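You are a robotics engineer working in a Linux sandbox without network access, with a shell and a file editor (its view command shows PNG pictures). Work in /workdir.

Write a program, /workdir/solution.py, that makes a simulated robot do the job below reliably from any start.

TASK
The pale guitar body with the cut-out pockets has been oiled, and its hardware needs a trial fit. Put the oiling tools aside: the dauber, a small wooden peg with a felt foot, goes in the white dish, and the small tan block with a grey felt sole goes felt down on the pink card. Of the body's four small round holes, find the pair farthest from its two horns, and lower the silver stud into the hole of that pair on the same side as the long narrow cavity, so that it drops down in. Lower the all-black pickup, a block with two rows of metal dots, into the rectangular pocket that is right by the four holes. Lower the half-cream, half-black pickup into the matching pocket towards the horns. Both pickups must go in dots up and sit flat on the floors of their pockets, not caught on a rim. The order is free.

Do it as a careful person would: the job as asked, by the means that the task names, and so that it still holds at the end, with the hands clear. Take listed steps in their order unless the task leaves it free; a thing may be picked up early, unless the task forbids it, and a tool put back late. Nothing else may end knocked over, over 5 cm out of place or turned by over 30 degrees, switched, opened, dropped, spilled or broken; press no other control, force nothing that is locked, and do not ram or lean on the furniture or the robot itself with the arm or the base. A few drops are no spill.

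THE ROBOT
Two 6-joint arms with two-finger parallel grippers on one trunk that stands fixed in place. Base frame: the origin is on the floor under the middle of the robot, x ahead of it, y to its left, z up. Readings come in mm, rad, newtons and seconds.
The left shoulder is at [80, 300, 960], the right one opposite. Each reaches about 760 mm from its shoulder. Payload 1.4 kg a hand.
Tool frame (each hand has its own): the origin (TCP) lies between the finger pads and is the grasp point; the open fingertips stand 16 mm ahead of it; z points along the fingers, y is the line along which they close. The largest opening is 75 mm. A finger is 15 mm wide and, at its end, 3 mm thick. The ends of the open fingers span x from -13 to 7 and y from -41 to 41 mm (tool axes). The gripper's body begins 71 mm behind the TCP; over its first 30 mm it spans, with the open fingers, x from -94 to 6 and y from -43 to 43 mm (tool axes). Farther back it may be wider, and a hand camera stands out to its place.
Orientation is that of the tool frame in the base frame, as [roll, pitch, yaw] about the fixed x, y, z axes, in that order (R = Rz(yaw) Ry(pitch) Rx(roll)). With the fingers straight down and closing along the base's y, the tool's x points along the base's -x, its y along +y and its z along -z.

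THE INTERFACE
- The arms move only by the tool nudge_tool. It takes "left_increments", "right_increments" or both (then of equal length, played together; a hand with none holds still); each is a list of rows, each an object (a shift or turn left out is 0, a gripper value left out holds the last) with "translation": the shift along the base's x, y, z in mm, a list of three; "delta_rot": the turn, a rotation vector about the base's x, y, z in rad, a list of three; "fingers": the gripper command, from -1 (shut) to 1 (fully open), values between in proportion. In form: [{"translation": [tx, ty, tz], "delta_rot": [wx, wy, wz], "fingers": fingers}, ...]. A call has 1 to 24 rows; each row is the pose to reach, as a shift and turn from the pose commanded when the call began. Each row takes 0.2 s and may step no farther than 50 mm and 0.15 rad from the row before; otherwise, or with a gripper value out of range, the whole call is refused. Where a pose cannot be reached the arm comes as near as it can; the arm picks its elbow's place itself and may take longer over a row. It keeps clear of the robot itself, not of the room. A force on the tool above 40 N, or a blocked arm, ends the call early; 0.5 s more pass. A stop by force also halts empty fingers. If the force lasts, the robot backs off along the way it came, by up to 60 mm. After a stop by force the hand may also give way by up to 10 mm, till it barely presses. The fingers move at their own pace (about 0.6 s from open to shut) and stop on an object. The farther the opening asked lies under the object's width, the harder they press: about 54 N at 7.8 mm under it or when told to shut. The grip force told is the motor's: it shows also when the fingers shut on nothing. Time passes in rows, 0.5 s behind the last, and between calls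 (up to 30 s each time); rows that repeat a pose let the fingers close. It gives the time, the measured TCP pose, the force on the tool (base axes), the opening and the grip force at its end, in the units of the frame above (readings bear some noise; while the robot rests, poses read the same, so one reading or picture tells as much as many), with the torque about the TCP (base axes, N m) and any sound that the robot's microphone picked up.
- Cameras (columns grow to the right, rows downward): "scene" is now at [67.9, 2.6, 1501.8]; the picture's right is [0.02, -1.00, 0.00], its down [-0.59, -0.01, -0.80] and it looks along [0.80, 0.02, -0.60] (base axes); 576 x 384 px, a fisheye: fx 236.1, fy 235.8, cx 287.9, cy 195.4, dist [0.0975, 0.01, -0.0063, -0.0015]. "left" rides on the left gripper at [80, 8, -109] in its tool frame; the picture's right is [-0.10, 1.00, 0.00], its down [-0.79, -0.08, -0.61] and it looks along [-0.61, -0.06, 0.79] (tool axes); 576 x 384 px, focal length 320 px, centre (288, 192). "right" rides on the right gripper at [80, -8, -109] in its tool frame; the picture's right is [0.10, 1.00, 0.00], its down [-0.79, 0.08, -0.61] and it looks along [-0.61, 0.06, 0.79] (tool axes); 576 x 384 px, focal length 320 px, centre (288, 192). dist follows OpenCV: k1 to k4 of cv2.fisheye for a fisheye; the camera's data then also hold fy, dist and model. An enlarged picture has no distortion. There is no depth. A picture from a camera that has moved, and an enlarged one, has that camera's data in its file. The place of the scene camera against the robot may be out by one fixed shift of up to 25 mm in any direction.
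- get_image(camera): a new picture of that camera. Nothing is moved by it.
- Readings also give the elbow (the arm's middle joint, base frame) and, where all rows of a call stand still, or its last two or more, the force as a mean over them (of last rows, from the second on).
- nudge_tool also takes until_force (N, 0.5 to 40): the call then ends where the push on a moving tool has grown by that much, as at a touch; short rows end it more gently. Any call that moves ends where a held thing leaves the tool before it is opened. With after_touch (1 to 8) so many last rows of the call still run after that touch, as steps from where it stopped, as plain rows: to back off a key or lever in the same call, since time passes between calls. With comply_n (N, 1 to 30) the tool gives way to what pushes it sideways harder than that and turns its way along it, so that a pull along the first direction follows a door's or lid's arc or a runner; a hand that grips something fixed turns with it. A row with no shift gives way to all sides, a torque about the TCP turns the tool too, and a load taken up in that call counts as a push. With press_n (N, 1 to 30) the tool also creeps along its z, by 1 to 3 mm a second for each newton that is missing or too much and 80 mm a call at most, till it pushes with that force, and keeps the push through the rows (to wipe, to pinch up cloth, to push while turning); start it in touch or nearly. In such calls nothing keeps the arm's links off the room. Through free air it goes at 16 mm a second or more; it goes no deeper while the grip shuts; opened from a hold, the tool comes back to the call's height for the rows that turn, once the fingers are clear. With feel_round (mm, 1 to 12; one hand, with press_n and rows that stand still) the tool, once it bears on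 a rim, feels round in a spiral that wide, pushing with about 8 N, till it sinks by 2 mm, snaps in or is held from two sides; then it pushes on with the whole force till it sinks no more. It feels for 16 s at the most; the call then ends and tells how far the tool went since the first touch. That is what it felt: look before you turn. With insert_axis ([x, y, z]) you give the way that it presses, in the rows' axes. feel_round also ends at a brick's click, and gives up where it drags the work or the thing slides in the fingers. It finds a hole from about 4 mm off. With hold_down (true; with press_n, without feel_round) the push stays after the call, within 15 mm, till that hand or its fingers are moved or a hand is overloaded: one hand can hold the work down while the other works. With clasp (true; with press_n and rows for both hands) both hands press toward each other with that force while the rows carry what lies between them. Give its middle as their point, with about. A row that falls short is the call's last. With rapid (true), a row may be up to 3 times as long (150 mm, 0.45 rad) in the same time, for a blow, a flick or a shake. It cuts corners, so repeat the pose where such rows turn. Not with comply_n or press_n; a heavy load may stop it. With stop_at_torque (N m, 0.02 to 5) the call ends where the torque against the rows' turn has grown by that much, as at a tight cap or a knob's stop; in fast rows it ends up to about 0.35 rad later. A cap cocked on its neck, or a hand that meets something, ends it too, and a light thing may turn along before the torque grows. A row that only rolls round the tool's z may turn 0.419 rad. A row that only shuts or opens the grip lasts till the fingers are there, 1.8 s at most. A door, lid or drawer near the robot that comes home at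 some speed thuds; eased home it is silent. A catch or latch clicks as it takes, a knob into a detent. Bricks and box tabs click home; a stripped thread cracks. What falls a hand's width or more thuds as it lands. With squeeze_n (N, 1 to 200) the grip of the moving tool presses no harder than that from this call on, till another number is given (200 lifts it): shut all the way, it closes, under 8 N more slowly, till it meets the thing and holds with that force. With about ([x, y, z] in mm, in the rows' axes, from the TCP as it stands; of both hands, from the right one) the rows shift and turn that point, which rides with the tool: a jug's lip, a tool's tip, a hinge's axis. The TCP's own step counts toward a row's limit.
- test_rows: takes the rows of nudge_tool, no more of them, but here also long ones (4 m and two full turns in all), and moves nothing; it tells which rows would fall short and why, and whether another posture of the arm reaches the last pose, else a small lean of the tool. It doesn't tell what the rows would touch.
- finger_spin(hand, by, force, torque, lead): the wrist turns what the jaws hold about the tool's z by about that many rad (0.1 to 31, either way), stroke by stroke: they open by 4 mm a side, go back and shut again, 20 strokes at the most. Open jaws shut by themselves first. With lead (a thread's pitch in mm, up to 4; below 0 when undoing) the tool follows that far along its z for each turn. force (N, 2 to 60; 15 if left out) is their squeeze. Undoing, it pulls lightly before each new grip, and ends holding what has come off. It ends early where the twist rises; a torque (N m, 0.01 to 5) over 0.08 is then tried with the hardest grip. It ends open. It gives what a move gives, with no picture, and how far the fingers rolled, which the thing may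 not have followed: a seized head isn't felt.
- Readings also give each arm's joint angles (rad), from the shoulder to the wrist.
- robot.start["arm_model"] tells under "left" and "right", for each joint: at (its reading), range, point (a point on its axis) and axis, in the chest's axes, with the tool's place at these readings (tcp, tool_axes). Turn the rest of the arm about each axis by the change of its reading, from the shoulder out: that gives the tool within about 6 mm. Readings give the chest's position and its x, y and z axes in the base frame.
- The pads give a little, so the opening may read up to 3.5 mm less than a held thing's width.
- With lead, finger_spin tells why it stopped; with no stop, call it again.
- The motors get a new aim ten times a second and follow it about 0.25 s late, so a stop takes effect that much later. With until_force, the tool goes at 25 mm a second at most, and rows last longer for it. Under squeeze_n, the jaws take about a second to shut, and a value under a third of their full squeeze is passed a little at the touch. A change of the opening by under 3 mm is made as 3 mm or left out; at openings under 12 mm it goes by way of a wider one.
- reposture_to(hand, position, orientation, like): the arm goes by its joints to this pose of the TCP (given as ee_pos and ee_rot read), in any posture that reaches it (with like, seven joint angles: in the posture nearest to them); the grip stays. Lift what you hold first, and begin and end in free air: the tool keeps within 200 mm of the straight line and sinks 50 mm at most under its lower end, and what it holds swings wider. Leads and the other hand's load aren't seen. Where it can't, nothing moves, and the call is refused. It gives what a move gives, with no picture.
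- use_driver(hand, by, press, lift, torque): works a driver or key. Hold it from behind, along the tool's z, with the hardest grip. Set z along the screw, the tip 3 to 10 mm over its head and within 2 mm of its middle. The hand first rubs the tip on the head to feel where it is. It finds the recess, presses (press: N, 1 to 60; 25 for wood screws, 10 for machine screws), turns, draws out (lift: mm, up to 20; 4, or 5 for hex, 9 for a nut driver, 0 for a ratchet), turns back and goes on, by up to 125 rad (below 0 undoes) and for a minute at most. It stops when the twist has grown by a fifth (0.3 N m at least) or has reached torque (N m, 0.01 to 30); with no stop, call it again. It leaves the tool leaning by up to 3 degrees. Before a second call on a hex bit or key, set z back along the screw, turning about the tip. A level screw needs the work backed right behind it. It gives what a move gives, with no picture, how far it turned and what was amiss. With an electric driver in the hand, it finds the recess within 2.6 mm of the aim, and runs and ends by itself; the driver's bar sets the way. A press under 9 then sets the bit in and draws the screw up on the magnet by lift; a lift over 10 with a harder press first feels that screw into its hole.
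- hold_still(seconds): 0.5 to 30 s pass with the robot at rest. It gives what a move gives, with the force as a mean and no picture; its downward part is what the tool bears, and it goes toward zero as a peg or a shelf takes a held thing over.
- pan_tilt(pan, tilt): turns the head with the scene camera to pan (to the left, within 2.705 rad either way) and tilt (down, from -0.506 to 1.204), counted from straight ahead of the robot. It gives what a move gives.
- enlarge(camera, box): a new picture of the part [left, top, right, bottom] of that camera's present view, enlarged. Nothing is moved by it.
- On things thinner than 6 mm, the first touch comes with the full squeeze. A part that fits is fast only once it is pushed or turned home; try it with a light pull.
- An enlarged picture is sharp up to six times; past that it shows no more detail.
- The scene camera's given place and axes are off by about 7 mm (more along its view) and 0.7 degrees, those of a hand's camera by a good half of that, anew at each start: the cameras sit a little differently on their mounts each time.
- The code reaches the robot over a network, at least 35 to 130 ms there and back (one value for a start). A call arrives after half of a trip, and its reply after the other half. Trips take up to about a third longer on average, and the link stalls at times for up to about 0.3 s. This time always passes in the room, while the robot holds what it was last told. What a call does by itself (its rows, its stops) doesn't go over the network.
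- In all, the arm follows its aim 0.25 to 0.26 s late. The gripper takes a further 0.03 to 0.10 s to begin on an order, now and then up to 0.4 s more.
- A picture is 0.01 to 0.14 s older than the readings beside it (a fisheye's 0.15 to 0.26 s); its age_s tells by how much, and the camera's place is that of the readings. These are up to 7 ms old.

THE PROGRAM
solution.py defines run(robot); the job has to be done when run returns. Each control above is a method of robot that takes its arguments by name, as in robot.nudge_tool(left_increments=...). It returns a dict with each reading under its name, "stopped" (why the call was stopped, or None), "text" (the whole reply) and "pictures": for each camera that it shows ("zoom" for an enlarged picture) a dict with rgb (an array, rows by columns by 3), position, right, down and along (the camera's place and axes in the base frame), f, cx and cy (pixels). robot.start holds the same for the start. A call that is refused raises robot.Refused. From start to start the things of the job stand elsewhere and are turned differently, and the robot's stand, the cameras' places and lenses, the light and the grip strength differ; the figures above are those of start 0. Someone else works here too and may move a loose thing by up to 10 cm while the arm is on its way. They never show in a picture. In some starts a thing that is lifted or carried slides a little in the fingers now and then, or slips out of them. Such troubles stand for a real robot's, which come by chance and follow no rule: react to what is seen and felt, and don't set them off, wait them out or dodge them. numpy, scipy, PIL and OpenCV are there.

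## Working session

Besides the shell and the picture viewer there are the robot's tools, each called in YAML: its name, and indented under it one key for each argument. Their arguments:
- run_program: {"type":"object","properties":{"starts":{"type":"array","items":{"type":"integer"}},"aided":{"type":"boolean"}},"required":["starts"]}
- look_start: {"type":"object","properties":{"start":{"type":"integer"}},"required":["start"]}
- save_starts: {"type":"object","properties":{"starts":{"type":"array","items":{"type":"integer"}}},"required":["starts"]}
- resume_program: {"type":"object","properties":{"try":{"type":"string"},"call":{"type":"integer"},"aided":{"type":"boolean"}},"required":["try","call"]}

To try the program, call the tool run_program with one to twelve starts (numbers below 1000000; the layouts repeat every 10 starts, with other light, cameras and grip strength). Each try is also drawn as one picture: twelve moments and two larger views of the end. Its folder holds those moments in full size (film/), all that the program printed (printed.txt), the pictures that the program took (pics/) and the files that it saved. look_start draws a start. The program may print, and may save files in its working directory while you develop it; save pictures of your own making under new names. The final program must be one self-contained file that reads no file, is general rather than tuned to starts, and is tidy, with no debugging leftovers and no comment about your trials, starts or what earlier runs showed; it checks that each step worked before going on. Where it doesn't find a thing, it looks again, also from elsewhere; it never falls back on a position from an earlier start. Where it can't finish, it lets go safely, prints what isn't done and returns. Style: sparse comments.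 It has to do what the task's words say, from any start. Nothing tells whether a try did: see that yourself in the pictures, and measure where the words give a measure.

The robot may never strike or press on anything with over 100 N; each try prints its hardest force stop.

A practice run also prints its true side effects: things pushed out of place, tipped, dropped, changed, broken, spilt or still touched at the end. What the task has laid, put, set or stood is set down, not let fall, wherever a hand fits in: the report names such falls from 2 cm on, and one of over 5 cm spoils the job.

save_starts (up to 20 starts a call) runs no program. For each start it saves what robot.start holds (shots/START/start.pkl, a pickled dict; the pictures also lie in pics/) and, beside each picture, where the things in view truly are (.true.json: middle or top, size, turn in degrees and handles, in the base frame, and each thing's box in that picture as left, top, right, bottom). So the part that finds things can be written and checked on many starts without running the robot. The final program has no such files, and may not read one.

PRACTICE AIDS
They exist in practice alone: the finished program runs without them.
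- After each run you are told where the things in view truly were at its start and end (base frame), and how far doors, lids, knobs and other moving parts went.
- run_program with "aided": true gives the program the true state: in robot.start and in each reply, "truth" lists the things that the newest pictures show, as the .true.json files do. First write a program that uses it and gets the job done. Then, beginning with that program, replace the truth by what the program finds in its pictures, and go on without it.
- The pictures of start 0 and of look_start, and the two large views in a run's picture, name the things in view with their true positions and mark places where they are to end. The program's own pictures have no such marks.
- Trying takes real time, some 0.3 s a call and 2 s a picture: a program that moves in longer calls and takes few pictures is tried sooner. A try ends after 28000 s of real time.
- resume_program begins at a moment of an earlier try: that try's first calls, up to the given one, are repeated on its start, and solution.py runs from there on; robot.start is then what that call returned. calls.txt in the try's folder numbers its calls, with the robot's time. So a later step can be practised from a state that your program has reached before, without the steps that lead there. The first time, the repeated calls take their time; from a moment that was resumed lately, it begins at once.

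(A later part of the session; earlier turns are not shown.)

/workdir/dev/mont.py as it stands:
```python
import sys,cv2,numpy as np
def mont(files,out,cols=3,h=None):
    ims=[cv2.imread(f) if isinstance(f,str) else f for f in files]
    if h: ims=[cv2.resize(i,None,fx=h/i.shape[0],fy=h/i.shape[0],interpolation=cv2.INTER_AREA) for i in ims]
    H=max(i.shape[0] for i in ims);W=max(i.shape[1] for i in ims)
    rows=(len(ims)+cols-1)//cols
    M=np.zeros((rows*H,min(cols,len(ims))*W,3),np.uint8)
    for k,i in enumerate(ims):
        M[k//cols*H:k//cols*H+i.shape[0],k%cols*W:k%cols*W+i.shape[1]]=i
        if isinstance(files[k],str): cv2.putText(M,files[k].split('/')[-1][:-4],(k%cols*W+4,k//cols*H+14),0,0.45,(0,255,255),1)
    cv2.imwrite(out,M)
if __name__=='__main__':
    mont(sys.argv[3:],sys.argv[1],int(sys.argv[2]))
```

```bash
cd /workdir; cat dev/parts/g_job.py; cat dev/tracer.py; cat dev/lib.py
```

```text
# ---------------------------------------------------------------- choosing grips

Grip = namedtuple("Grip", "cost arm tool width")
TILTS = np.arange(15, 56, 2.5) * DEG


def opening(width):
    return min(width + 18, 75)


def grips(world, heights, arms, thing, T, opened=opening):
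    """The best grip on a thing at T for each arm, pair of faces and tilt of the hand."""
    point = apply(T, thing.grip_height * UP)
    found = {}
    for arm, (angle, width) in itertools.product(arms, thing.grips):
        azimuth, body = arm.azimuth(point), arm.body(opened(width))
        if thing.period:
            headings = bearing(T[:, 0]) + angle + np.array([0, np.pi])
        else:
            headings = azimuth + np.arange(-60, 61, 15) * DEG
        for heading, tilt in itertools.product(headings, TILTS):
            aside = abs(wrap(heading - azimuth))
            if aside > 110 * DEG:
                continue
            tool = pose(point, hand_axes(heading, tilt)) @ pose(-PAD)
            room = min(arm.room(tool), arm.room(raised(tool, 15)) + 0.05)
            clear = world.clearance(heights, apply(tool, body)) if room > 0.1 else -1
            if clear < 2:
                continue
            cost = 8 * max(0.45 - room, 0) + 0.4 * aside ** 2 + 2 * (tilt - 30 * DEG) ** 2 + 0.3 * max(6 - clear, 0)
            cost += 0.5 * (width > 60)
            key = arm.side, angle, tilt
            if key not in found or cost < found[key].cost:
                found[key] = Grip(cost, arm, tool, width)
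    return found


def pairing(picks, places):
    """The cheapest pair of grips that agree in arm, faces and tilt, with its cost."""
    pairs = [(pick.cost + places[key].cost, pick, places[key]) for key, pick in picks.items() if key in places]
    return min(pairs, key=lambda pair: pair[0], default=(np.inf, None, None))


# ---------------------------------------------------------------- the job

class Job:
    def __init__(self, robot):
        self.robot = robot
        self.world = World(robot)
        self.arms = [Arm(robot, side) for side in ("left", "right")]
        self.dauber, self.block, self.cream, self.black, self.stud, self.dish, self.card = self.world.things
        self.seats = {self.cream: NECK_POCKET, self.black: BRIDGE_POCKET, self.stud: STUD_HOLE}
        self.holders = {self.dauber: self.dish, self.block: self.card}

    def goal(self, thing):
        if thing in self.seats:
            return self.world.guitar @ self.seats[thing]
        holder = self.holders[thing]
        return raised(holder.T, 2 if holder is self.card else 3.5)

    def release_pose(self, thing, goal):
        """Where the thing is let go: the fingers have no room in a pocket or a hole."""
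        return raised(goal, {self.stud: 26, self.cream: 12, self.black: 12}.get(thing, 0))

    def relays(self, thing, heights, picks, places):
        """Ways by a bare spot of the bench, where the thing can be taken anew."""
        world = self.world
        tint = world.plan.sample(world.plan.tint, world.plan.pixels(apply(inv(world.plan.told), world.grid)))
        taken = (np.abs(tint) > [0.45, 0.06, 0.08]).any(2) | (heights > BENCH + 1)
        taken = np.where(widened(np.uint8(taken), 4), TOP, 0)
        foot = np.vstack([thing.shape.points * [scale, scale, 0] for scale in (0.5, 1)])
        middle = world.guitar[1, 3]
        options = []
        for y, yaw in itertools.product(middle + np.arange(-120, 121, 30), np.arange(0, np.pi, 30 * DEG)):
            spots = (pose((x, y, BENCH), yaw * UP) for x in np.arange(560, 380, -5))
            spot = next((T for T in spots if world.clearance(taken, apply(T, foot)) > 0), None)
            if spot is not None:
                between = grips(world, heights, self.arms, thing, spot)
                first, second = pairing(picks, between), pairing(between, places)
                options.append((first[0] + second[0], *first[1:], spot))
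        return options

    def choose(self, thing):
        """Grips for taking the thing and for setting it down, and where that is, if not at its goal."""
        world = self.world
        heights = world.heights(2, but=thing)
        picks = grips(world, heights, self.arms, thing, thing.T)
        goal = self.release_pose(thing, self.goal(thing))
        options = []
        for degrees in (0, 15, -15, 30, -30, 45, -45, 60, -60, 75, -75, 90) if thing is self.block else (0,):
            turned = goal @ pose(rot=degrees * DEG * UP)
            places = grips(world, heights - 4 * (thing in self.seats), self.arms, thing, turned, lambda width: width + 8)
            cost, pick, place = pairing(picks, places)
            options.append((cost + abs(degrees) / 60, pick, place, None))
        if min(option[0] for option in options) > 3.5:
            options += [(cost + 2.5, *rest) for cost, *rest in self.relays(thing, heights, picks, places)]
        cost, pick, place, spot = min(options, key=lambda option: option[0])
        if pick is None or cost == np.inf:
            raise Failed(f"no arm can bring the {thing.name} to its place")
        return pick, place, spot

    def cross(self, arm, goal, gap=None):
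        """Takes the hand to a pose, just high enough above all that is known to stand on the way."""
        world = self.world
        heights = world.heights(12, but=arm.held)
        points = arm.body(max(arm.gap, gap or 0))
        if arm.held:
            points = np.vstack([points, apply(arm.hold, arm.held.shape.points)])
        start = arm.tool
        for level in min(start[2, 3], goal[2, 3]) + np.arange(0, 200, 8):
            ends = [arm.eased(raised(T, max(level - T[2, 3], 0))) for T in (start, goal)]
            way = [ends[0], *arm.path(*ends, 10)]
            if min(world.clearance(heights, apply(T, points)) for T in way) > 14:
                break
        if level > start[2, 3] + 3:
            arm.move(ends[0], step=20)
            arm.settle(ends[0], 8, 5, 3 * DEG, 2)
        arm.move(ends[1], gap=gap)
        if level > goal[2, 3] + 3:
            arm.move(arm.eased(goal), step=20)

    def take(self, thing, grip):
        world, arm = self.world, grip.arm
        relative = inv(thing.T) @ grip.tool
        back = -grip.tool[:3, 2] * [1, 1, 0]

        def approach(height):
            tool = thing.T @ relative
            return arm.eased(pose(tool[:3, 3] + height * (UP + 0.6 * back), tool[:3, :3]))
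        self.cross(arm, approach(55), opening(grip.width))
        view = world.hand_view(arm)
        world.sight_guitar(arm, [view])
        world.sight_thing(arm, thing, world.hand_view(arm, apply(thing.T, 1.3 * thing.shape.points)), 12)
        arm.move(approach(22), step=20)
        arm.settle(approach(22), 2, 3, tries=3)
        world.sight_thing(arm, thing, world.hand_view(arm, apply(thing.T, thing.shape.points)), 5)
        arm.move(approach(3), step=8)
        arm.settle(approach(0), 1.2, 1.2)
        world.sight_thing(arm, thing, world.hand_view(arm, apply(thing.T, thing.shape.points)), 3)
        arm.settle(approach(0), 1.5, 1.5)
        before = inv(arm.tool) @ thing.T
        arm.set_gap(0)
        if not -5 < arm.gap - grip.width < 2.5:
            raise Failed(f"the fingers did not close on the {thing.name}")
        arm.held, arm.hold = thing, nudged(before, np.r_[0, -apply(before, thing.grip_height * UP)[1], 0, 0, 0, 0])

    def put(self, thing, grip, spot):
        world, arm = self.world, grip.arm
        holder = self.holders.get(thing) if spot is None else None
        first = self.goal(thing) if spot is None else spot
        spin = wrap(bearing((grip.tool @ arm.hold)[:, 0]) - bearing(first[:, 0]))
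        if thing.period and holder is None:
            spin = np.round(spin / np.pi) * np.pi

        def seat(height):
            goal = self.goal(thing) if spot is None else spot
            return raised(goal, height) @ pose(rot=spin * UP) @ inv(arm.hold)

        def look(reach):
            views = [world.hand_view(arm), world.hand_view(arm, np.vstack([
                apply(T @ arm.hold, thing.shape.points) for T in (arm.tool, seat(entry - 2))]))]
            world.sight_held(arm, views[1])
            if not world.sight_guitar(arm, views) and spot is None and holder is None:
                raise Failed("the guitar body is not where it was")
            thing.T = arm.tool @ arm.hold
            if holder:
                try:
                    world.sight_thing(arm, holder, views[0], reach)
                except Failed as why:
                    print(why)
        rim = TOP if spot is None and holder is None else BENCH + 37 if holder is self.dish else first[2, 3]
        entry = rim - first[2, 3]
        self.cross(arm, seat(entry + 18))
        look(15)
        arm.settle(arm.eased(seat(entry + 5)), 1.0, 2.5)
        if spot is None and holder is None:
            look(5)
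            arm.settle(seat(entry + 3), 0.7, 2.0)
        heights = world.heights(0, but=thing)
        body = arm.body(grip.width + 8)
        lowest = next(h for h in np.arange(-1.5, 60, 0.5) if world.clearance(heights, apply(seat(h), body)) > 2.5)
        if thing is self.stud and spot is None:
            lowest = max(lowest, 9)
        arm.settle(seat(lowest), 1.5, 1.2, tries=4)
        if (arm.tool @ arm.hold)[2, 3] - first[2, 3] > lowest + 4:
            raise Failed(f"the {thing.name} does not go down")
        arm.set_gap(min(grip.width + 10, 75))
        arm.held = None
        thing.T = seat(0) @ arm.hold

    def withdraw(self, arm):
        tool = arm.tool
        back = -tool[:3, 2] * [1, 1, 0]
        arm.move(*(arm.eased(pose(tool[:3, 3] + h * (UP + 0.6 * back), tool[:3, :3])) for h in (25, 70)), step=15)
        arm.park()

    def step(self, thing):
        world = self.world
        world.locate(thing)
        if thing in self.holders:
            world.locate(self.holders[thing])
        pick, place, spot = self.choose(thing)
        if not pick.arm.calibrated:
            world.calibrate(pick.arm)
        try:
            self.take(thing, pick)
            self.put(thing, place, spot)
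        except Failed as why:
            print(why)
            if pick.arm.held:
                raise
            spot = 1
        self.withdraw(pick.arm)
        return spot is None

    def work(self):
        world = self.world
        for arm in self.arms:
            arm.travel(pose(arm.reading[:3, 3] + [-15, 0, 110], arm.reading[:3, :3]))
            arm.park()
        world.aim_head()
        world.survey()
        for thing in world.things:
            world.search(thing)
        for arm in self.arms:
            world.calibrate(arm)
            arm.park()
        for thing in (self.dauber, self.block, self.cream, self.black, self.stud):
            for _ in range(4):
                if self.step(thing):
                    break
        for thing in world.things:
            world.inspect(thing, thing.T)


def run(robot):
    Job(robot).work()


# ======== development trace (not part of the final program)
import functools, pickle as _pk, time as _time, traceback as _tb
np.set_printoptions(precision=1, suppress=True, linewidth=200)
_log = open("trace.txt", "w", buffering=1)
_n = [0]
_rec = []
def _say(*a):
    print(*a, file=_log)
_fit = fit
def fit(views, model, place, prior, reaches, shift=None, start=None):
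    r = _fit(views, model, place, prior, reaches, shift, start)
    _last[:] = [views, model, place(r.x), r, place(np.zeros(len(r.x)))]
    if _best[0] is None or r.hits > _best[0][3].hits: _best[0] = list(_last)
    return r
_last = []; _best = [None]
def _shot(tag):
    if _best[0] is None: return ""
    views, model, T, r, T0 = _best[0]
    ims = []
    for v in views[:2]:
        im = v.rgb[..., ::-1].copy()
        for TT, c in ((T0, (255, 128, 0)), (T, (0, 0, 255))):
            e = model(v, TT)
            for u in e.pixels[::1 if TT is T else 3]: cv2.circle(im, (int(u[0] * 16), int(u[1] * 16)), 9, c, -1, cv2.LINE_AA, 4)
        ims.append(im)
    _n[0] += 1
    cv2.imwrite("fit_%03d_%s.jpg" % (_n[0], tag), np.hstack(ims), [1, 88])
    d = twist_between(T0, T)
    return "#%d share %.2f hits %d moved(cam) %s %s" % (_n[0], r.share, r.hits, d[:3], d[3:] / DEG)
def _pack(v):
    if isinstance(v, View): return ("view", cv2.imencode(".png", v.rgb)[1].tobytes(), v.f, v.centre, v.told, cv2.imencode(".png", v.hidden)[1].tobytes())
    if isinstance(v, Thing): return ("thing", v.name)
    if isinstance(v, Arm): return ("arm", v.side, {k: _pack(getattr(v, k)) for k in ("told_mount", "mount", "error", "cov", "last_look", "held", "hold", "lens")}, {k: x for k, x in v.state.items() if k != "pictures"})
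    if isinstance(v, list): return [_pack(x) for x in v]
    return v
def _snap(name, w, a, k):
    _pk.dump(dict(name=name, guitar=w.guitar, eye_error=w.eye_error, things={t.name: t.T for t in w.things}, args=[_pack(x) for x in a], kw=k), open("snap_%03d.pkl" % (_n[0] + 1), "wb"))
def _wrap(cls, name, after):
    f = getattr(cls, name)
    @functools.wraps(f)
    def g(self, *a, **k):
        if name.startswith(("sight_", "inspect", "survey")): _best[0] = None
        out = err = None
        if name.startswith("sight_"): _snap(name, self, a, k)
        try:
            out = f(self, *a, **k); return out
        except Exception as e:
            err = e; raise
        finally:
            try: after(self, a, k, out, err)
            except Exception: _say("trace error", _tb.format_exc())
    setattr(cls, name, g)
_W = [None]
def _rel(T):
    T = inv(_W[0].guitar) @ T
    return "%s yaw %.1f lean %.1f" % (T[:3, 3], bearing(T[:, 0]) / DEG, lean_of(T) / DEG)
def _tool(arm, T=None):
    T = inv(_W[0].guitar) @ (arm.tool if T is None else T)
    return "%s head %.1f tilt %.1f roll %.1f" % (T[:3, 3], bearing(T[:, 1]) / DEG - 90, np.arccos(-T[2, 2]) / DEG, np.arcsin(T[2, 1]) / DEG)
_wrap(World, "survey", lambda s, a, k, o, e: (_W.__setitem__(0, s), _say("survey", _shot("survey"), s.guitar[:3, 3] if s.guitar is not None else None, e or "")))
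_wrap(World, "inspect", lambda s, a, k, o, e: _say("inspect", a[0].name, _shot("inspect"), _rel(o[0]) if o else e))
_wrap(World, "sight_guitar", lambda s, a, k, o, e: (_say("  guitar", o, _shot("guitar"), "tool", _tool(a[0])), _rec.append((a[0].side, o, a[0].last_look, a[0].corrected(a[0].last_look), _best[0][3].hits if _best[0] else 0)), _pk.dump(_rec, open("looks.pkl", "wb"))))
_wrap(World, "sight_thing", lambda s, a, k, o, e: _say("  thing", a[1].name, _shot("thing"), _rel(a[1].T), e or ""))
_wrap(World, "sight_held", lambda s, a, k, o, e: _say("  held", _shot("held"), _rel(a[0].tool @ a[0].hold), "pad in thing", apply(inv(a[0].hold), PAD), e or ""))
_wrap(World, "calibrate", lambda s, a, k, o, e: _say("calibrated", a[0].side, twist_between(a[0].told_mount, a[0].mount)[:3], a[0].error[:3], a[0].error[11:14], a[0].error[14:17] / DEG, e or ""))
_wrap(Arm, "send", lambda s, a, k, o, e: _say("    send", s.side[0], len(a[0]), "t", s.state["time_s"], "miss", twist_between(a[0][-1], s.reading)[:3], "gap", s.gap, "F", s.state[s.side + "_contact_force"], "room %.2f" % s.posture(s.reading)[1], _tool(s) if _W[0] else "", s.state["stopped"] or "", [l for l in s.state["text"].split("\n") if "sound" in l or "short" in l or "reach" in l] or ""))
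_wrap(Job, "choose", lambda s, a, k, o, e: _say("choose", a[0].name, e or (o[0].arm.side, "%.1f %.1f" % (o[0].cost, o[1].cost), _tool(o[0].arm, o[0].tool), _tool(o[0].arm, o[1].tool), o[2] is not None and _rel(o[2]))))
for _name in ("take", "put"):
    _wrap(Job, _name, lambda s, a, k, o, e, _name=_name: (_say(_name, a[0].name, e or "ok"), e and print(_name, a[0].name, e)))
import glob,sys,pickle
sys.path.insert(0,'/workdir/dev')
for f in sorted(glob.glob('/workdir/dev/parts/*.py')): exec(compile(open(f).read(),f,'exec'))
from mont import mont
np.set_printoptions(precision=2,suppress=True,linewidth=200)
def draw(view,edges,im=None,colour=(0,0,255),n=0):
    im=view.rgb[...,::-1].copy() if im is None else im
    for u,nn in zip(edges.pixels,edges.normals):
        cv2.circle(im,tuple((u*16).astype(int)),10,colour,-1,cv2.LINE_AA,4)
        if n: cv2.line(im,tuple((u*16).astype(int)),tuple(((u+n*nn)*16).astype(int)),colour,1,cv2.LINE_AA,4)
    return im
import json,os
from PIL import Image
def load(path):
    p=json.load(open(path[:-4]+'.json'));p['rgb']=np.array(Image.open(path).convert('RGB'));return p
def zooms(run): return [load(f) for f in sorted(glob.glob(f'/workdir/runs/{run}/pics/*_zoom.png'))]
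TRUTH=pickle.load(open('/workdir/dev/truth.pkl','rb'))

def _view(v):
    _,png,f,c,told,hid=v
    view=View(dict(rgb=cv2.imdecode(np.frombuffer(png,np.uint8),1),f=f,cx=c[0]+.5,cy=c[1]+.5,position=told[:3,3],right=told[:3,0],down=told[:3,1],along=told[:3,2]))
    view.hidden=cv2.imdecode(np.frombuffer(hid,np.uint8),0);return view
def snap(path):
    d=pickle.load(open(path,'rb'));w=World(None);w.guitar,w.eye_error=d['guitar'],d['eye_error']
    T={t.name:t for t in w.things}
    for n,x in d['things'].items(): T[n].T=x
    def un(v):
        if isinstance(v,list): return [un(x) for x in v]
        if isinstance(v,tuple) and v and isinstance(v[0],str):
            if v[0]=='view': return _view(v)
            if v[0]=='thing': return T[v[1]]
            if v[0]=='arm':
                a=Arm.__new__(Arm);a.side=v[1];a.sign=1 if v[1]=='left' else -1;a.shoulder=np.array([60.,300*a.sign,960]);a.state=v[3]
                for k,x in v[2].items(): setattr(a,k,un(x))
                return a
        return v
    return d['name'],w,un(d['args']),d['kw']
LAST=[]
_fit0=fit
def fit(views, model, place, prior, reaches, shift=None, start=None):
    r=_fit0(views, model, place, prior, reaches, shift, start);LAST[:]=[views,model,place(r.x),r,place(np.zeros(len(r.x)))];return r
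def overlay(k=0,scale=1,crop=None):
    views,model,T,r,T0=LAST;v=views[k];e=model(v,T)
    im=cv2.resize(v.rgb[...,::-1],None,fx=scale,fy=scale,interpolation=cv2.INTER_CUBIC)
    if len(e.points)>2:
        sc=v.f/apply(T,e.points)[:,2];miss,con=e.search(max(2,round(.7*np.median(sc))))
        ok=(con>1.2)&(np.abs(miss)<np.maximum(1.3,.5*sc))
        for u,o in zip(e.pixels,ok): cv2.circle(im,tuple((((u+.5)*scale-.5)*16).astype(int)),14,(0,200,0) if o else (0,0,255),-1,cv2.LINE_AA,4)
    if crop:
        lo=np.maximum((e.pixels.min(0)-15)*scale,0).astype(int);hi=((e.pixels.max(0)+15)*scale).astype(int);im=im[lo[1]:hi[1],lo[0]:hi[0]]
    return im
```

View /workdir/start0/pics/000_scene.png

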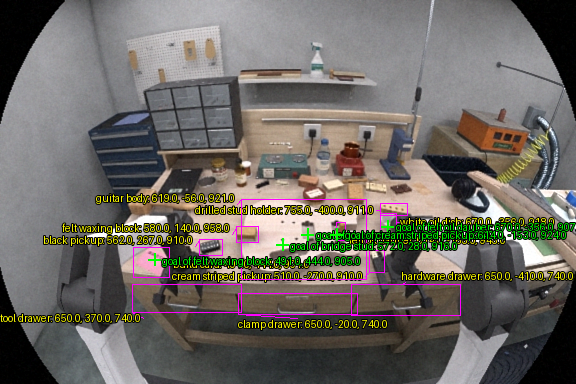

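```bash
cd /workdir; ls runs; ls runs/013_start21 | head -100; cat runs/013_start21/trace.txt | cut -c1-220 | head -150; cat dev/t6.py
```

```text
002_start0
003_start0
004_start2
004_start6
004_start8
005_start2
005_start6
005_start8
006_start7
006_start8
007_start3
008_start8
009_start20
009_start21
009_start22
009_start23
009_start24
009_start25
009_start26
009_start27
009_start28
009_start29
010_start21
011_start21
012_start21
013_start21
014_start21
014_start22
015_start21
016_start21
016_start23
017_start21
017_start22
017_start25
017_start27
018_start21
018_start27
019_start22
019_start23
019_start27
020_start23
020_start27
021_start23
021_start27
calls.txt
film
film.png
fit_001_survey.jpg
fit_002_inspect.jpg
fit_003_inspect.jpg
fit_004_inspect.jpg
fit_005_inspect.jpg
fit_006_inspect.jpg
fit_007_inspect.jpg
fit_008_inspect.jpg
fit_009_inspect.jpg
fit_010_guitar.jpg
fit_011_guitar.jpg
fit_012_inspect.jpg
fit_013_inspect.jpg
fit_014_guitar.jpg
fit_015_thing.jpg
fit_016_thing.jpg
fit_017_thing.jpg
fit_018_held.jpg
fit_019_guitar.jpg
fit_020_thing.jpg
fit_021_inspect.jpg
fit_022_inspect.jpg
fit_023_guitar.jpg
fit_024_thing.jpg
fit_025_thing.jpg
fit_026_thing.jpg
fit_027_held.jpg
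fit_028_guitar.jpg
fit_029_thing.jpg
fit_030_inspect.jpg
fit_031_guitar.jpg
fit_032_thing.jpg
fit_033_thing.jpg
fit_034_thing.jpg
fit_035_held.jpg
fit_036_guitar.jpg
fit_037_held.jpg
fit_038_guitar.jpg
fit_039_inspect.jpg
fit_040_guitar.jpg
fit_041_thing.jpg
fit_042_thing.jpg
fit_043_thing.jpg
fit_044_held.jpg
fit_045_guitar.jpg
fit_046_held.jpg
fit_047_guitar.jpg
fit_048_inspect.jpg
fit_049_guitar.jpg
fit_050_thing.jpg
fit_051_thing.jpg
fit_052_thing.jpg
fit_053_held.jpg
fit_054_guitar.jpg
fit_055_held.jpg
fit_056_guitar.jpg
looks.pkl
pics
printed.txt
snap_010.pkl
snap_011.pkl
snap_014.pkl
snap_015.pkl
snap_016.pkl
snap_017.pkl
snap_018.pkl
snap_019.pkl
snap_020.pkl
snap_023.pkl
snap_024.pkl
snap_025.pkl
snap_026.pkl
snap_027.pkl
snap_028.pkl
snap_029.pkl
snap_031.pkl
snap_032.pkl
snap_033.pkl
snap_034.pkl
snap_035.pkl
snap_036.pkl
snap_037.pkl
snap_038.pkl
snap_040.pkl
snap_041.pkl
snap_042.pkl
snap_043.pkl
snap_044.pkl
snap_045.pkl
snap_046.pkl
snap_047.pkl
snap_049.pkl
snap_050.pkl
snap_051.pkl
snap_052.pkl
snap_053.pkl
snap_054.pkl
    send l 4 t 1.5 miss [-1.4 -0.5 -3.8] gap 75.0 F [-0.7, 0.0, -2.5] room 0.43   
    send l 14 t 5.1 miss [-0.5 -2.3  2.5] gap 75.0 F [3.0, 1.3, 4.1] room 0.92   
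    send r 4 t 6.4 miss [-0.9  0.9 -4.5] gap 75.0 F [-0.7, -0.3, -2.6] room 0.58   
    send r 14 t 9.8 miss [0.3 0.8 0.8] gap 75.0 F [-0.6, 2.6, -4.4] room 0.92   
survey #1 share 0.98 hits 1283 moved(cam) [ -0.5  -1.1 -10.6] [-0.1 -0.1 -0.4] [575.9 -55.9 942. ] 
inspect dauber #2 share 0.79 hits 130 moved(cam) [ 0.6 -1.5  1.5] [-0. -0.  0.] [  -6.8 -106.   -31. ] yaw -0.3 lean 0.0
inspect dauber #3 share 0.78 hits 128 moved(cam) [-0.  -0.3  0.3] [-0. -0. -0.] [  -6.8 -106.   -31. ] yaw -0.3 lean 0.0
inspect felt block #4 share 0.97 hits 210 moved(cam) [-0.  -0.1  0.1] [-0.  -0.1 -0.1] [-35.4 197.7  -0. ] yaw 89.1 lean 0.0
inspect cream and black pickup #5 share 0.97 hits 298 moved(cam) [-0.  -0.3  0.3] [0.  0.1 0.1] [-111.3 -212.1  -42. ] yaw -0.6 lean 0.0
inspect black pickup #6 share 0.85 hits 236 moved(cam) [-0.2 -0.4  0.4] [-0. -0. -0.] [  2.8 385.1 -42. ] yaw 147.9 lean 0.0
inspect stud #7 share 0.81 hits 63 moved(cam) [ 0.1 -0.3  0.3] [-0.  0. -0.] [ -21.6 -193.3  -42. ] yaw -0.3 lean 0.0
inspect white dish #8 share 0.88 hits 295 moved(cam) [-0.2 -0.1  0.1] [ 0.  0. -0.] [ -72.6 -361.7  -42. ] yaw -0.3 lean 0.0
inspect pink card #9 share 1.00 hits 268 moved(cam) [-0.2 -0.1  0.1] [-0. -0. -0.] [-102.4  505.9  -42. ] yaw 137.0 lean 0.0
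    send l 20 t 24.6 miss [1.1 3.  4.4] gap 75.0 F [-8.8, 6.9, -7.3] room 0.25 [-127.4   92.7  114.4] head -35.0 tilt 27.7 roll -0.4  
  guitar True #10 share 0.99 hits 610 moved(cam) [ -2.2 -20.2  -8. ] [ 3.1 -0.8 -2. ] tool [-122.2   85.3  121.2] head -35.2 tilt 31.1 roll 1.5
calibrated left [-2.2 -4.8  0.8] [ 4.1 -5.6  1.5] [-1.1 -0.2 -1.1] [-1.4 -2.5  1. ] 
    send l 17 t 30.6 miss [ 1.6  0.6 -4.2] gap 75.0 F [4.3, 3.4, 3.8] room 0.93 [-265.5  613.2  159.8] head 48.0 tilt 37.7 roll 2.0  
    send r 16 t 34.3 miss [-1.4 -3.1  6.1] gap 75.0 F [-1.0, -1.2, -0.8] room 0.60 [-137.3  -66.5  116.1] head 24.4 tilt 26.0 roll 0.2  
  guitar True #11 share 1.00 hits 717 moved(cam) [ 7.1 12.2 -1.3] [-2.7  1.4 -5. ] tool [-134.   -70.8  111.9] head 20.8 tilt 23.3 roll 3.7
calibrated right [-0.7  2.2  2. ] [ 2.7 -1.3 -0.9] [ 0.3 -0.2  0.9] [-1.8  2.3  4.3] 
    send r 14 t 39.6 miss [ 4.3  0.3 -2.1] gap 75.0 F [2.2, -1.2, 1.9] room 0.91 [-273.6 -505.   151.9] head -50.5 tilt 31.4 roll 3.3  
inspect dauber #12 share 0.80 hits 131 moved(cam) [ 0. -0.  0.] [-0. -0.  0.] [  -6.8 -106.   -31. ] yaw -0.3 lean 0.0
inspect white dish #13 share 0.87 hits 291 moved(cam) [ 0.1  0.2 -0.2] [ 0.  0. -0.] [ -72.9 -361.8  -42. ] yaw -0.3 lean 0.0
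choose dauber ('right', '0.0 0.0', '[ -11.4 -107.3   27.3] head 14.8 tilt 30.0 roll 0.0', '[ -77.5 -360.5   19.8] head -15.2 tilt 30.0 roll 0.0', False)
    send r 17 t 44.2 miss [-2.3  0.8  2.5] gap 35.1 F [-9.1, -3.1, -4.2] room 0.43 [ -29.6 -110.7   84.8] head 13.9 tilt 30.8 roll 0.8  
  guitar True #14 share 1.00 hits 431 moved(cam) [-2.   1.4 -1.2] [-0.  -0.3  0. ] tool [ -29.1 -108.8   82.9] head 14.2 tilt 30.8 roll 0.9
  thing dauber #15 share 0.86 hits 177 moved(cam) [1.  0.6 0.4] [ 0.1 -0.  -0. ] [  -6.5 -104.8  -31. ] yaw -0.3 lean 0.0 
    send r 2 t 45.6 miss [-1.1  0.7  3.9] gap 35.1 F [-2.4, -1.5, 1.1] room 0.50 [ -18.6 -107.    53.2] head 15.1 tilt 30.1 roll 0.1  
    send r 1 t 46.4 miss [-0.6  0.2 -2.3] gap 35.1 F [2.2, 1.0, 1.9] room 0.52 [ -18.4 -107.4   47.8] head 15.1 tilt 29.8 roll 0.0  
  thing dauber #16 share 0.90 hits 231 moved(cam) [-0.7 -0.  -0.6] [0. 0. 0.] [  -6.8 -105.5  -31. ] yaw -0.3 lean 0.0 
    send r 3 t 47.8 miss [1.2 0.2 2.3] gap 35.1 F [0.0, -0.5, 1.2] room 0.55 [ -11.1 -106.8   32.6] head 14.8 tilt 30.2 roll -0.6  
    send r 1 t 48.6 miss [-0.6 -1.1 -3.5] gap 35.1 F [-8.7, -2.8, -3.2] room 0.58 [ -12.  -107.8   24.9] head 14.8 tilt 29.8 roll -0.4  
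    send r 1 t 49.4 miss [ 0.4 -0.1 -0.9] gap 35.1 F [1.6, 0.7, 1.0] room 0.58 [ -11.1 -107.    25.9] head 14.8 tilt 30.0 roll -0.3  
    send r 1 t 50.1 miss [-0.5  0.3 -1.9] gap 35.1 F [-6.4, -1.5, -3.8] room 0.58 [ -11.8 -106.5   25.1] head 14.9 tilt 29.8 roll -0.1  
    send r 1 t 50.9 miss [0.3 0.1 1.8] gap 35.1 F [-5.8, -1.1, -2.4] room 0.57 [ -11.2 -106.6   28.7] head 14.9 tilt 30.2 roll -0.1  
    send r 1 t 51.7 miss [ 0.3 -0.1  1.3] gap 35.1 F [1.2, 0.7, 1.3] room 0.57 [ -11.  -106.8   28.9] head 14.9 tilt 30.2 roll -0.0  
  thing dauber #17 share 0.93 hits 227 moved(cam) [-0.2  0.1 -0.3] [0.  0.  0.1] [  -6.8 -105.6  -31. ] yaw -0.3 lean 0.0 
    send r 2 t 53.0 miss [ 0.   0.4 -0.1] gap 16.2 F [0.6, 1.1, 1.6] room 0.57 [ -11.  -106.2   28.7] head 14.9 tilt 30.2 roll 0.1  
take dauber ok
    send r 3 t 54.2 miss [-0.4 -0.5 -0.3] gap 16.2 F [-5.7, -1.0, -2.4] room 0.28 [ -11.4 -106.7   76.3] head 14.9 tilt 30.4 roll 0.2  
    send r 9 t 56.6 miss [ 0.9  1.7 -7.6] gap 16.2 F [8.4, -1.8, 5.0] room 0.81 [ -76.1 -358.9   69.2] head -15.0 tilt 28.8 roll -0.0  
    send r 1 t 57.4 miss [ 0.6  0.4 -0.7] gap 16.2 F [5.4, -0.7, 1.3] room 0.82 [ -76.4 -360.2   72.1] head -15.3 tilt 29.9 roll -0.0  
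  held #18 share 0.85 hits 161 moved(cam) [-1.5  0.2  0.3] [ 0.2 -0.4 -1.1] [ -72.6 -362.8   12.5] yaw -30.4 lean 1.3 pad in thing [-0.1  0.3 54.4] 
  guitar True #19 share 1.00 hits 61 moved(cam) [-6.5 -0.7  4.3] [ 0.1 -0.3  0. ] tool [ -77.  -353.6   73.5] head -14.9 tilt 29.9 roll 0.1
  thing white dish #20 share 0.64 hits 100 moved(cam) [ 0.4  0.7 -0.2] [ 0.1  0.  -0. ] [ -72.  -360.8  -42. ] yaw -0.3 lean 0.0 
    send r 2 t 58.7 miss [-0.1 -0.8  1.3] gap 16.2 F [5.5, 0.3, 1.5] room 0.88 [ -76.6 -358.9   63.6] head -15.5 tilt 30.5 roll 0.7  
    send r 1 t 59.5 miss [-0.5 -0.  -0.8] gap 16.2 F [6.7, -0.1, 3.7] room 0.89 [ -77.  -359.3   59.6] head -15.3 tilt 30.4 roll 1.3  
    send r 4 t 60.9 miss [-0.5 -0.9  0.6] gap 16.2 F [3.2, 0.0, 1.9] room 1.02 [ -77.1 -360.2   28.3] head -15.3 tilt 30.5 roll 1.3  
    send r 1 t 61.6 miss [-0.6 -0.4  2.6] gap 16.2 F [1.0, -0.3, 0.5] room 1.04 [ -77.2 -359.9   24. ] head -15.4 tilt 30.5 roll 1.3  
    send r 1 t 62.4 miss [ 0.3 -0.9  1.7] gap 16.2 F [-3.8, 0.8, -0.4] room 1.05 [ -76.3 -360.3   22.2] head -15.3 tilt 30.7 roll 1.2  
    send r 1 t 63.1 miss [0.5 0.4 2.3] gap 16.2 F [2.7, -1.2, 3.4] room 1.05 [ -75.9 -359.2   22.4] head -15.1 tilt 30.8 roll 1.3  
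    send r 2 t 64.1 miss [-0.3  0.2 -1.1] gap 27.1 F [2.4, -0.6, 1.4] room 1.05 [ -76.2 -359.    21.3] head -15.1 tilt 30.7 roll 1.3  
put dauber ok
    send r 6 t 65.9 miss [ 1.3  0.1 -8.5] gap 27.1 F [0.4, 0.8, -2.8] room 0.88 [ -95.9 -354.    82.9] head -15.3 tilt 30.0 roll 1.2  
    send r 7 t 67.9 miss [ 1.5 -2.2  7.6] gap 27.1 F [2.7, -2.6, 4.0] room 0.90 [-269.9 -497.   160.6] head -50.4 tilt 33.5 roll 3.7  
inspect felt block #21 share 0.97 hits 210 moved(cam) [ 0.1  0.  -0. ] [-0. -0. -0.] [-35.4 197.6  -0. ] yaw 89.1 lean 0.0
inspect pink card #22 share 1.00 hits 268 moved(cam) [ 0.   0.1 -0.1] [-0.  0.  0.] [-102.5  505.8  -42. ] yaw 137.0 lean 0.0
choose felt block ('left', '0.0 0.1', '[-40.2 197.6  28.3] head -0.9 tilt 30.0 roll 0.0', '[-105.8  502.3  -11.7] head 47.0 tilt 30.0 roll 0.0', False)
    send l 17 t 72.7 miss [-1.8  0.9  3.1] gap 75.0 F [-0.8, 1.4, 0.0] room 0.46 [-58.5 198.8  86.4] head -1.3 tilt 30.6 roll -0.6  
  guitar True #23 share 0.99 hits 278 moved(cam) [-0.4 -3.5  1.8] [0.4 0.4 0.7] tool [-58.8 200.6  87.1] head -1.4 tilt 31.0 roll -1.4
  thing felt block #24 share 0.82 hits 276 moved(cam) [-0.8  0.1 -0.1] [ 0.  -0.  -0.1] [-35.6 196.8  -0. ] yaw 89.1 lean 0.0 
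    send l 2 t 73.9 miss [ 0.5 -0.6  4.5] gap 75.0 F [-5.4, 2.5, -0.8] room 0.50 [-46.5 196.3  54.8] head -0.8 tilt 30.1 roll -0.3  
    send l 1 t 74.7 miss [-0.2 -0.  -0.5] gap 75.0 F [-2.3, 0.5, 0.4] room 0.51 [-47.  196.8  50.7] head -0.8 tilt 29.9 roll 0.2  
  thing felt block #25 share 0.77 hits 343 moved(cam) [-0.8  0.9 -1.1] [ 0.  -0.1  0. ] [-36.1 196.2  -0. ] yaw 89.1 lean 0.0 
    send l 3 t 76.0 miss [ 0.5 -0.6  0.2] gap 75.0 F [4.0, -1.5, 2.8] room 0.57 [-41.4 195.7  31.5] head -0.7 tilt 30.0 roll 0.1  
    send l 1 t 76.8 miss [ 0.2  0.6 -3.3] gap 75.0 F [7.8, -2.8, 3.6] room 0.59 [-40.8 196.7  25.6] head -0.6 tilt 29.9 roll -0.0  
    send l 1 t 77.5 miss [-0.5 -0.5 -3.2] gap 75.0 F [-0.7, 0.2, -0.4] room 0.59 [-41.4 195.8  24.5] head -0.9 tilt 29.8 roll 0.2  
    send l 1 t 78.3 miss [-0.1  0.1 -0.8] gap 75.0 F [-4.3, 2.0, -1.4] room 0.58 [-41.1 196.3  26.7] head -0.9 tilt 29.8 roll 0.2  
    send l 1 t 79.0 miss [-0.3 -0.3 -0.7] gap 75.0 F [-3.2, 1.1, -1.9] room 0.58 [-41.3 196.   27.2] head -0.9 tilt 29.8 roll 0.2  
  thing felt block #26 share 0.83 hits 388 moved(cam) [ 0.4  0.  -0.4] [ 0.1 -0.8  0.1] [-36.3 196.4  -0. ] yaw 88.3 lean 0.0 
    send l 1 t 80.0 miss [ 1.1 -0.6 -1. ] gap 75.0 F [3.3, -0.9, 1.3] room 0.59 [-40.  195.7  27.1] head -1.7 tilt 30.1 roll 0.1  
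    send l 2 t 81.7 miss [-0.3  0.3  0. ] gap 59.0 F [-0.6, 0.8, 0.2] room 0.59 [-40.3 196.   27.1] head -1.8 tilt 30.0 roll 0.1  
take felt block ok
    send l 1 t 82.5 miss [-0.3 -1.1  4.7] gap 59.0 F [4.5, -1.5, 3.0] room 0.49 [-40.7 195.   49.9] head -2.0 tilt 30.6 roll -0.1  
    send l 10 t 85.2 miss [ 0.9 -0.3 -6.6] gap 59.0 F [-2.4, -1.0, -2.3] room 0.90 [-104.1  502.8   38.4] head 46.8 tilt 29.1 roll 0.4  
    send l 2 t 86.2 miss [-0.8 -0.6 -0.4] gap 59.0 F [7.3, 2.2, 1.3] room 1.07 [-105.8  502.5    4.7] head 46.9 tilt 29.9 roll 0.1  
  held #27 share 0.94 hits 238 moved(cam) [-0.1  0.3  0.6] [ 2.1 -0.1 -0.3] [-102.8  505.6  -22.4] yaw 137.1 lean 2.3 pad in thing [ 0.1  0.4 21.8] 
  guitar False #28 share 0.00 hits 0 moved(cam) [0. 0. 0.] [0. 0. 0.] tool [-105.8  502.5    4.7] head 46.9 tilt 29.9 roll 0.1
  thing pink card #29 share 1.00 hits 212 moved(cam) [-3.1 -0.8 -4. ] [0.3 0.3 0.5] [-102.8  502.2  -42. ] yaw 137.1 lean 0.0 
    send l 2 t 87.6 miss [-0.7  2.1  0.7] gap 59.0 F [7.5, 2.9, 1.6] room 1.11 [-107.1  501.6   -4.9] head 47.1 tilt 31.8 roll -0.1  
    send l 1 t 88.3 miss [ 0.2  0.1 -0. ] gap 59.0 F [4.1, 1.8, 0.6] room 1.10 [-106.4  499.    -7.5] head 47.0 tilt 32.0 roll 0.2  
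    send l 1 t 89.1 miss [-0.3 -0.1  0.4] gap 59.0 F [3.2, 1.9, 0.1] room 1.10 [-106.7  498.3  -12.8] head 47.0 tilt 32.2 roll 0.1  
    send l 1 t 89.9 miss [-0.1  0.   1.5] gap 59.0 F [2.0, 1.7, 0.3] room 1.10 [-106.6  498.3  -12.7] head 47.0 tilt 32.2 roll 0.1  
    send l 1 t 90.6 miss [0.5 0.1 1.2] gap 59.0 F [3.8, 1.7, 2.4] room 1.10 [-106.   498.4  -12.9] head 47.0 tilt 32.3 roll 0.0  
    send l 1 t 91.4 miss [0.4 0.  1.1] gap 59.0 F [3.2, 1.0, 2.5] room 1.10 [-106.   498.3  -13.1] head 46.9 tilt 32.4 roll 0.1  
    send l 2 t 92.6 miss [ 0.1 -0.5 -0.4] gap 69.1 F [2.5, 1.2, 2.0] room 1.09 [-105.9  497.8  -13.5] head 46.9 tilt 32.5 roll 0.2  
put felt block ok
    send l 6 t 94.3 miss [-0.5  1.3 -6.6] gap 69.1 F [1.0, 1.4, -2.4] room 1.04 [-121.7  482.6   49.8] head 46.8 tilt 32.3 roll 0.3  
    send l 10 t 96.9 miss [ 2.  -0.9  1.8] gap 69.1 F [-1.6, -2.6, -5.4] room 0.91 [-268.4  617.3  166.4] head 48.1 tilt 38.7 roll 1.1  
inspect cream and black pickup #30 share 0.96 hits 296 moved(cam) [-0.1  0.  -0. ] [0. 0. 0.] [-111.3 -212.   -42. ] yaw -0.6 lean 0.0
choose cream and black pickup ('right', '0.0 0.0', '[-116.1 -212.   -17.2] head -0.6 tilt 30.0 roll 0.0', '[ -8.1 -97.4  18.8] head 0.7 tilt 30.0 roll 0.0', False)
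    send r 11 t 100.0 miss [-2.7  3.7  3.4] gap 52.1 F [-3.4, -1.7, 1.3] room 1.15 [-135.2 -208.1   41.2] head -0.7 tilt 30.0 roll 0.7  
  guitar True #31 share 0.97 hits 419 moved(cam) [ 0.6 -0.1 -0.5] [-0.1 -0.  -0. ] tool [-134.5 -208.8   41.2] head -0.7 tilt 29.9 roll 0.7
  thing cream and black pickup #32 share 0.98 hits 487 moved(cam) [ 0.4  1.  -1. ] [ 0.2 -0.  -0. ] [-110.9 -211.2  -42. ] yaw -0.6 lean 0.0 
    send r 2 t 101.4 miss [0.6 0.7 1.2] gap 52.1 F [1.4, 0.3, 1.6] room 1.08 [-121.7 -210.4    6.1] head -0.6 tilt 29.9 roll 0.2  
  thing cream and black pickup #33 share 0.99 hits 683 moved(cam) [-1.4  0.2 -0.9] [ 0.2 -0.1  0.1] [-111.3 -212.3  -42. ] yaw -0.7 lean 0.0 
    send r 3 t 102.9 miss [ 1.  -0.1  0. ] gap 52.1 F [1.2, 0.5, 2.7] room 1.05 [-116.  -212.3  -14.1] head -0.7 tilt 29.9 roll -0.4  
    send r 1 t 103.7 miss [-0.5 -0.9  0. ] gap 52.1 F [2.0, 0.4, 2.9] room 1.04 [-116.6 -213.1  -16.5] head -0.7 tilt 29.9 roll -0.3  
  thing cream and black pickup #34 share 0.99 hits 764 moved(cam) [ 0.3 -0.3 -0.1] [0.1 0.  0. ] [-111.4 -212.1  -42. ] yaw -0.7 lean 0.0 
    send r 2 t 105.6 miss [ 0.1 -0.1 -0.1] gap 33.2 F [0.8, 0.6, 2.9] room 1.04 [-116.4 -213.3  -16.5] head -0.8 tilt 30.0 roll -0.2  
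take cream and black pickup ok
    send r 3 t 107.0 miss [ -5.5   0.  -16.3] gap 33.2 F [-4.5, -0.5, -5.7] room 1.19 [-122.1 -213.3   23.6] head -0.7 tilt 27.9 roll -0.5  
    send r 2 t 107.9 miss [-0.3 -0.4  0.2] gap 33.2 F [0.3, 0.6, -3.4] room 1.22 [-117.9 -213.7   36.6] head -0.8 tilt 29.4 roll -0.3  
    send r 5 t 109.6 miss [ 2.8 -1.4  8.6] gap 33.2 F [-11.9, -4.4, -6.9] room 0.37 [ -5.5 -98.7  52. ] head 1.0 tilt 31.4 roll -0.2  
  held #35 share 0.98 hits 406 moved(cam) [-0.2  0.1 -0.9] [ 0.4  0.5 -0.3] [ -0.5 -98.8  26.9] yaw 1.6 lean 1.0 pad in thing [ 0.3  0.2 19.8] 
  guitar True #36 share 0.93 hits 414 moved(cam) [4.4 1.9 0.3] [-0.8  0.   0.4] tool [  -5.3 -102.8   51.4] head 1.1 tilt 30.7 roll -0.6
    send r 3 t 111.3 miss [-1.  -1.8 -4. ] gap 33.2 F [3.9, 1.2, 0.4] room 0.44 [  -8.5 -100.    30.6] head 0.3 tilt 29.3 roll -0.7  
    send r 1 t 112.0 miss [ 0.1  0.9 -5.8] gap 33.2 F [5.9, 2.1, 1.1] room 0.47 [ -7.9 -96.8  24.6] head 0.2 tilt 29.5 roll -0.8  
    send r 1 t 112.8 miss [ 0.4 -0.2 -1.9] gap 33.2 F [6.7, 2.2, 1.1] room 0.50 [ -7.5 -97.2  27.1] head 0.0 tilt 30.4 roll -0.3  
    send r 1 t 113.5 miss [ 0.1  0.  -2.4] gap 33.2 F [1.3, 0.5, -2.3] room 0.50 [ -7.7 -97.1  27.1] head 0.0 tilt 30.4 roll -0.3  
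    send r 1 t 114.3 miss [-0.1 -0.  -0.7] gap 33.2 F [-1.4, -0.7, -4.1] room 0.49 [ -7.9 -97.1  28.8] head 0.0 tilt 30.4 roll -0.3  
  held #37 share 0.97 hits 542 moved(cam) [-0.  -0.  -0.1] [ 0.1  0.  -0.2] [ -3.4 -97.4   3.7] yaw 0.6 lean 0.2 pad in thing [ 0.3  0.2 19.8] 
  guitar True #38 share 0.95 hits 340 moved(cam) [ 1.3  1.5 -0.7] [-0.2  0.1  0.1] tool [ -7.7 -98.3  27.5] head -0.0 tilt 30.3 roll -0.4
    send r 1 t 115.5 miss [ 0.2 -0.8 -0.2] gap 33.2 F [0.7, -0.8, -3.8] room 0.49 [ -7.6 -98.1  27.8] head -0.0 tilt 30.3 roll -0.4  
    send r 1 t 116.2 miss [0.2 0.9 1.5] gap 33.2 F [4.1, 1.6, -1.5] room 0.49 [ -7.5 -96.4  29.6] head 0.3 tilt 30.5 roll 0.3  
    send r 1 t 117.0 miss [0.5 0.8 1.7] gap 33.2 F [4.5, 1.5, -0.1] room 0.49 [ -7.2 -96.2  30. ] head 0.2 tilt 30.6 roll 0.1  
    send r 1 t 117.8 miss [-0.4  0.4  1.2] gap 33.2 F [2.9, 0.5, -0.6] room 0.50 [ -8.1 -96.5  29.7] head 0.0 tilt 30.6 roll 0.2  
    send r 1 t 118.5 miss [-0.1  0.2  1.2] gap 33.2 F [6.4, 2.1, 0.3] room 0.50 [ -7.9 -96.8  29.7] head 0.0 tilt 30.6 roll 0.2  
    send r 2 t 119.5 miss [-0.8 -0.2 -1.7] gap 33.2 F [7.2, 2.6, 1.1] room 0.54 [ -8.6 -97.3  19.5] head -0.0 tilt 30.3 roll -0.2  
    send r 2 t 120.9 miss [-0.4 -0.3 -0.2] gap 44.1 F [-0.9, -0.6, -2.6] room 0.54 [ -9.  -97.6  19.3] head -0.0 tilt 30.2 roll -0.2  
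put cream and black pickup ok
    send r 6 t 122.8 miss [ 4.1  1.3 15.6] gap 44.1 F [4.9, 1.6, 3.3] room 0.25 [-25.8 -95.9 104.5] head 0.3 tilt 32.7 roll 0.7  
    send r 15 t 126.3 miss [ 1.7 -3.3 -2. ] gap 44.1 F [4.1, -3.0, 3.0] room 0.92 [-269.7 -498.8  151. ] head -51.4 tilt 32.4 roll 3.5  
inspect black pickup #39 share 0.86 hits 238 moved(cam) [ 0.1  0.1 -0. ] [0. 0. 0.] [  2.7 385.  -42. ] yaw 147.9 lean 0.0
choose black pickup ('left', '0.8 1.5', '[ -2.8 388.5 -19.7] head -32.1 tilt 55.0 roll 0.0', '[-11.4   1.5  16.3] head 1.0 tilt 55.0 roll 0.0', False)
    send l 14 t 130.0 miss [-6.5  0.8  4.9] gap 52.1 F [-1.2, -0.4, -0.9] room 0.69 [-32.3 403.7  40.1] head -32.1 tilt 54.9 roll -0.4  
  guitar True #40 share 0.90 hits 374 moved(cam) [-3.3 12.4  1.3] [-1.4 -0.1 -1. ] tool [-31.7 406.5  39.5] head -31.9 tilt 53.6 roll 0.6
  thing black pickup #41 share 0.97 hits 562 moved(cam) [-2.4  0.5  2.2] [ 0.1 -0.1  0.1] [  3.  381.7 -42. ] yaw 147.8 lean 0.0 
    send l 3 t 131.6 miss [4.5 1.  6.7] gap 52.1 F [0.1, 0.7, 2.1] room 0.69 [ -7.3 391.9   9.2] head -32.7 tilt 56.0 roll 0.8  
    send l 1 t 132.4 miss [ 0.8 -0.4 -0.6] gap 52.1 F [3.5, 1.3, 2.1] room 0.70 [-10.  390.7   3. ] head -32.2 tilt 55.4 roll -0.1  
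  thing black pickup #42 share 0.98 hits 472 moved(cam) [ 0.7 -0.4  1.1] [ 0.1 -0.1 -0. ] [  3.6 381.8 -42. ] yaw 147.7 lean 0.0 
    send l 3 t 133.9 miss [-2.2 -1.1 -0.8] gap 52.1 F [-3.5, -0.6, 0.2] room 0.71 [ -5.3 385.  -17.6] head -32.5 tilt 54.6 roll -0.4  
    send l 1 t 134.7 miss [1.6 1.  0.5] gap 52.1 F [-2.0, -0.1, 1.3] room 0.71 [ -1.  386.2 -18.7] head -32.4 tilt 55.3 roll 0.2  
    send l 1 t 135.4 miss [0.7 0.2 0.7] gap 52.1 F [-0.9, 0.7, 0.9] room 0.71 [ -1.  385.7 -18.8] head -32.5 tilt 55.2 roll 0.2  
  thing black pickup #43 share 0.58 hits 297 moved(cam) [ 0.1 -0.6 -0.7] [ 0.2 -0.4 -0. ] [  3.5 382.  -42. ] yaw 147.3 lean 0.0 
    send l 2 t 136.8 miss [ 0.6 -0.2  0.1] gap 33.4 F [0.6, 0.7, 1.9] room 0.71 [ -0.1 385.1 -18.2] head -32.2 tilt 55.5 roll 0.3  
take black pickup ok
    send l 3 t 138.2 miss [ -5.6  -0.8 -22.2] gap 33.4 F [0.2, 0.0, -4.0] room 0.71 [ -5.3 384.5  15. ] head -32.2 tilt 53.2 roll -2.0  
    send l 3 t 139.3 miss [-1.6  0.1 -2.6] gap 33.4 F [4.4, 1.0, -1.0] room 0.72 [ -2.7 385.1  30.5] head -31.8 tilt 54.4 roll -0.5  
    send l 1 t 140.1 miss [-0.1  0.4 -1.5] gap 33.4 F [-1.1, -1.2, -4.7] room 0.72 [ -0.7 385.6  34.9] head -31.8 tilt 54.8 roll -0.0  
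    send l 18 t 144.3 miss [ 3.7 -0.7 17.1] gap 33.2 F [-10.8, 10.7, -5.2] room 0.11 [-7.   1.1 58.9] head -0.2 tilt 57.0 roll 2.9  
  held #44 share 0.74 hits 165 moved(cam) [-0.8 -3.4  0. ] [ 0.6 -0.4 -0. ] [-0.7  1.9 32. ] yaw 179.2 lean 2.9 pad in thing [-0.7 -0.5 24.3] 
  guitar True #45 share 0.87 hits 483 moved(cam) [2.  1.  4.5] [-0.1  0.2  0.4] tool [-11.4  -0.1  57.3] head -0.4 tilt 56.9 roll 2.6
    send l 3 t 145.8 miss [ -1.8   0.1 -16. ] gap 33.2 F [3.5, -4.7, -1.3] room 0.25 [-12.4   1.4  20.9] head 1.2 tilt 55.0 roll 2.1  
    send l 2 t 146.8 miss [-0.7 -0.4 -4.5] gap 33.2 F [1.9, -2.1, -2.2] room 0.25 [-11.6   1.4  25.2] head 1.5 tilt 55.3 roll 1.2  
    send l 1 t 147.6 miss [ 0.1 -0.1  3.4] gap 33.2 F [2.4, -2.3, -1.5] room 0.29 [-10.9   1.8  34.2] head 1.7 tilt 56.4 roll 0.0  
  held #46 share 0.82 hits 264 moved(cam) [ 0.2  2.  -1.1] [-0.4 -0.2  0.1] [-6.1  1.5  9.1] yaw -179.1 lean 0.9 pad in thing [-2.2 -0.4 22.4] 
  guitar True #47 share 0.82 hits 394 moved(cam) [1.1 0.6 1.2] [ 0.1  0.1 -0. ] tool [-12.1   0.8  33.4] head 1.6 tilt 56.6 roll 0.1
    send l 1 t 148.9 miss [0.2 1.8 5.2] gap 33.2 F [-2.8, 2.2, -3.3] room 0.27 [-9.7  3.6 34.4] head 1.8 tilt 56.3 roll -0.2  
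    send l 1 t 149.7 miss [ 0.9 -0.4 10.1] gap 33.2 F [-10.1, 9.1, -4.9] room 0.22 [-8.6  1.9 39.5] head 2.0 tilt 56.4 roll -0.5  
from lib import *
import time
for s in map(int,sys.argv[1:]):
    class R: start=pickle.load(open(f'../shots/{s%10}/start.pkl','rb'))
    j=Job(R);w=j.world
    V=[View(p) for p in zooms(f'009_start{s}')];w.take_tiles=lambda:[V[1],V[2],V[0],V[3]];w.head_view=lambda c,r:w.plan
    w.survey();w.eye_error=np.eye(4)
    print(s,[w.search(t) for t in w.things])
    def tool(T):
        T=inv(w.guitar)@T;return "%s head %.0f tilt %.1f"%(T[:3,3].round(),bearing(T[:,1])/DEG-90,np.arccos(-T[2,2])/DEG)
    g=np.array(TRUTH[s%10]['guitar body']['centre'])
    for a in j.arms: a.error[:2]=w.guitar[:2,3]-g[:2]
    for th in (j.dauber,j.block,j.cream,j.black,j.stud):
        for k in range(3):
            t=time.time()
            try: pick,place,spot=j.choose(th)
            except Failed as e: print(e);break
            print('  ',th.name[:6].ljust(6),pick.arm.side.ljust(5),pick.width,'%.1f %.1f'%(pick.cost,place.cost),tool(pick.tool),'->',tool(place.tool),'relay' if spot is not None else '',round(time.time()-t,1))
            th.T=j.goal(th) if spot is None else spot
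            if spot is None: break
```

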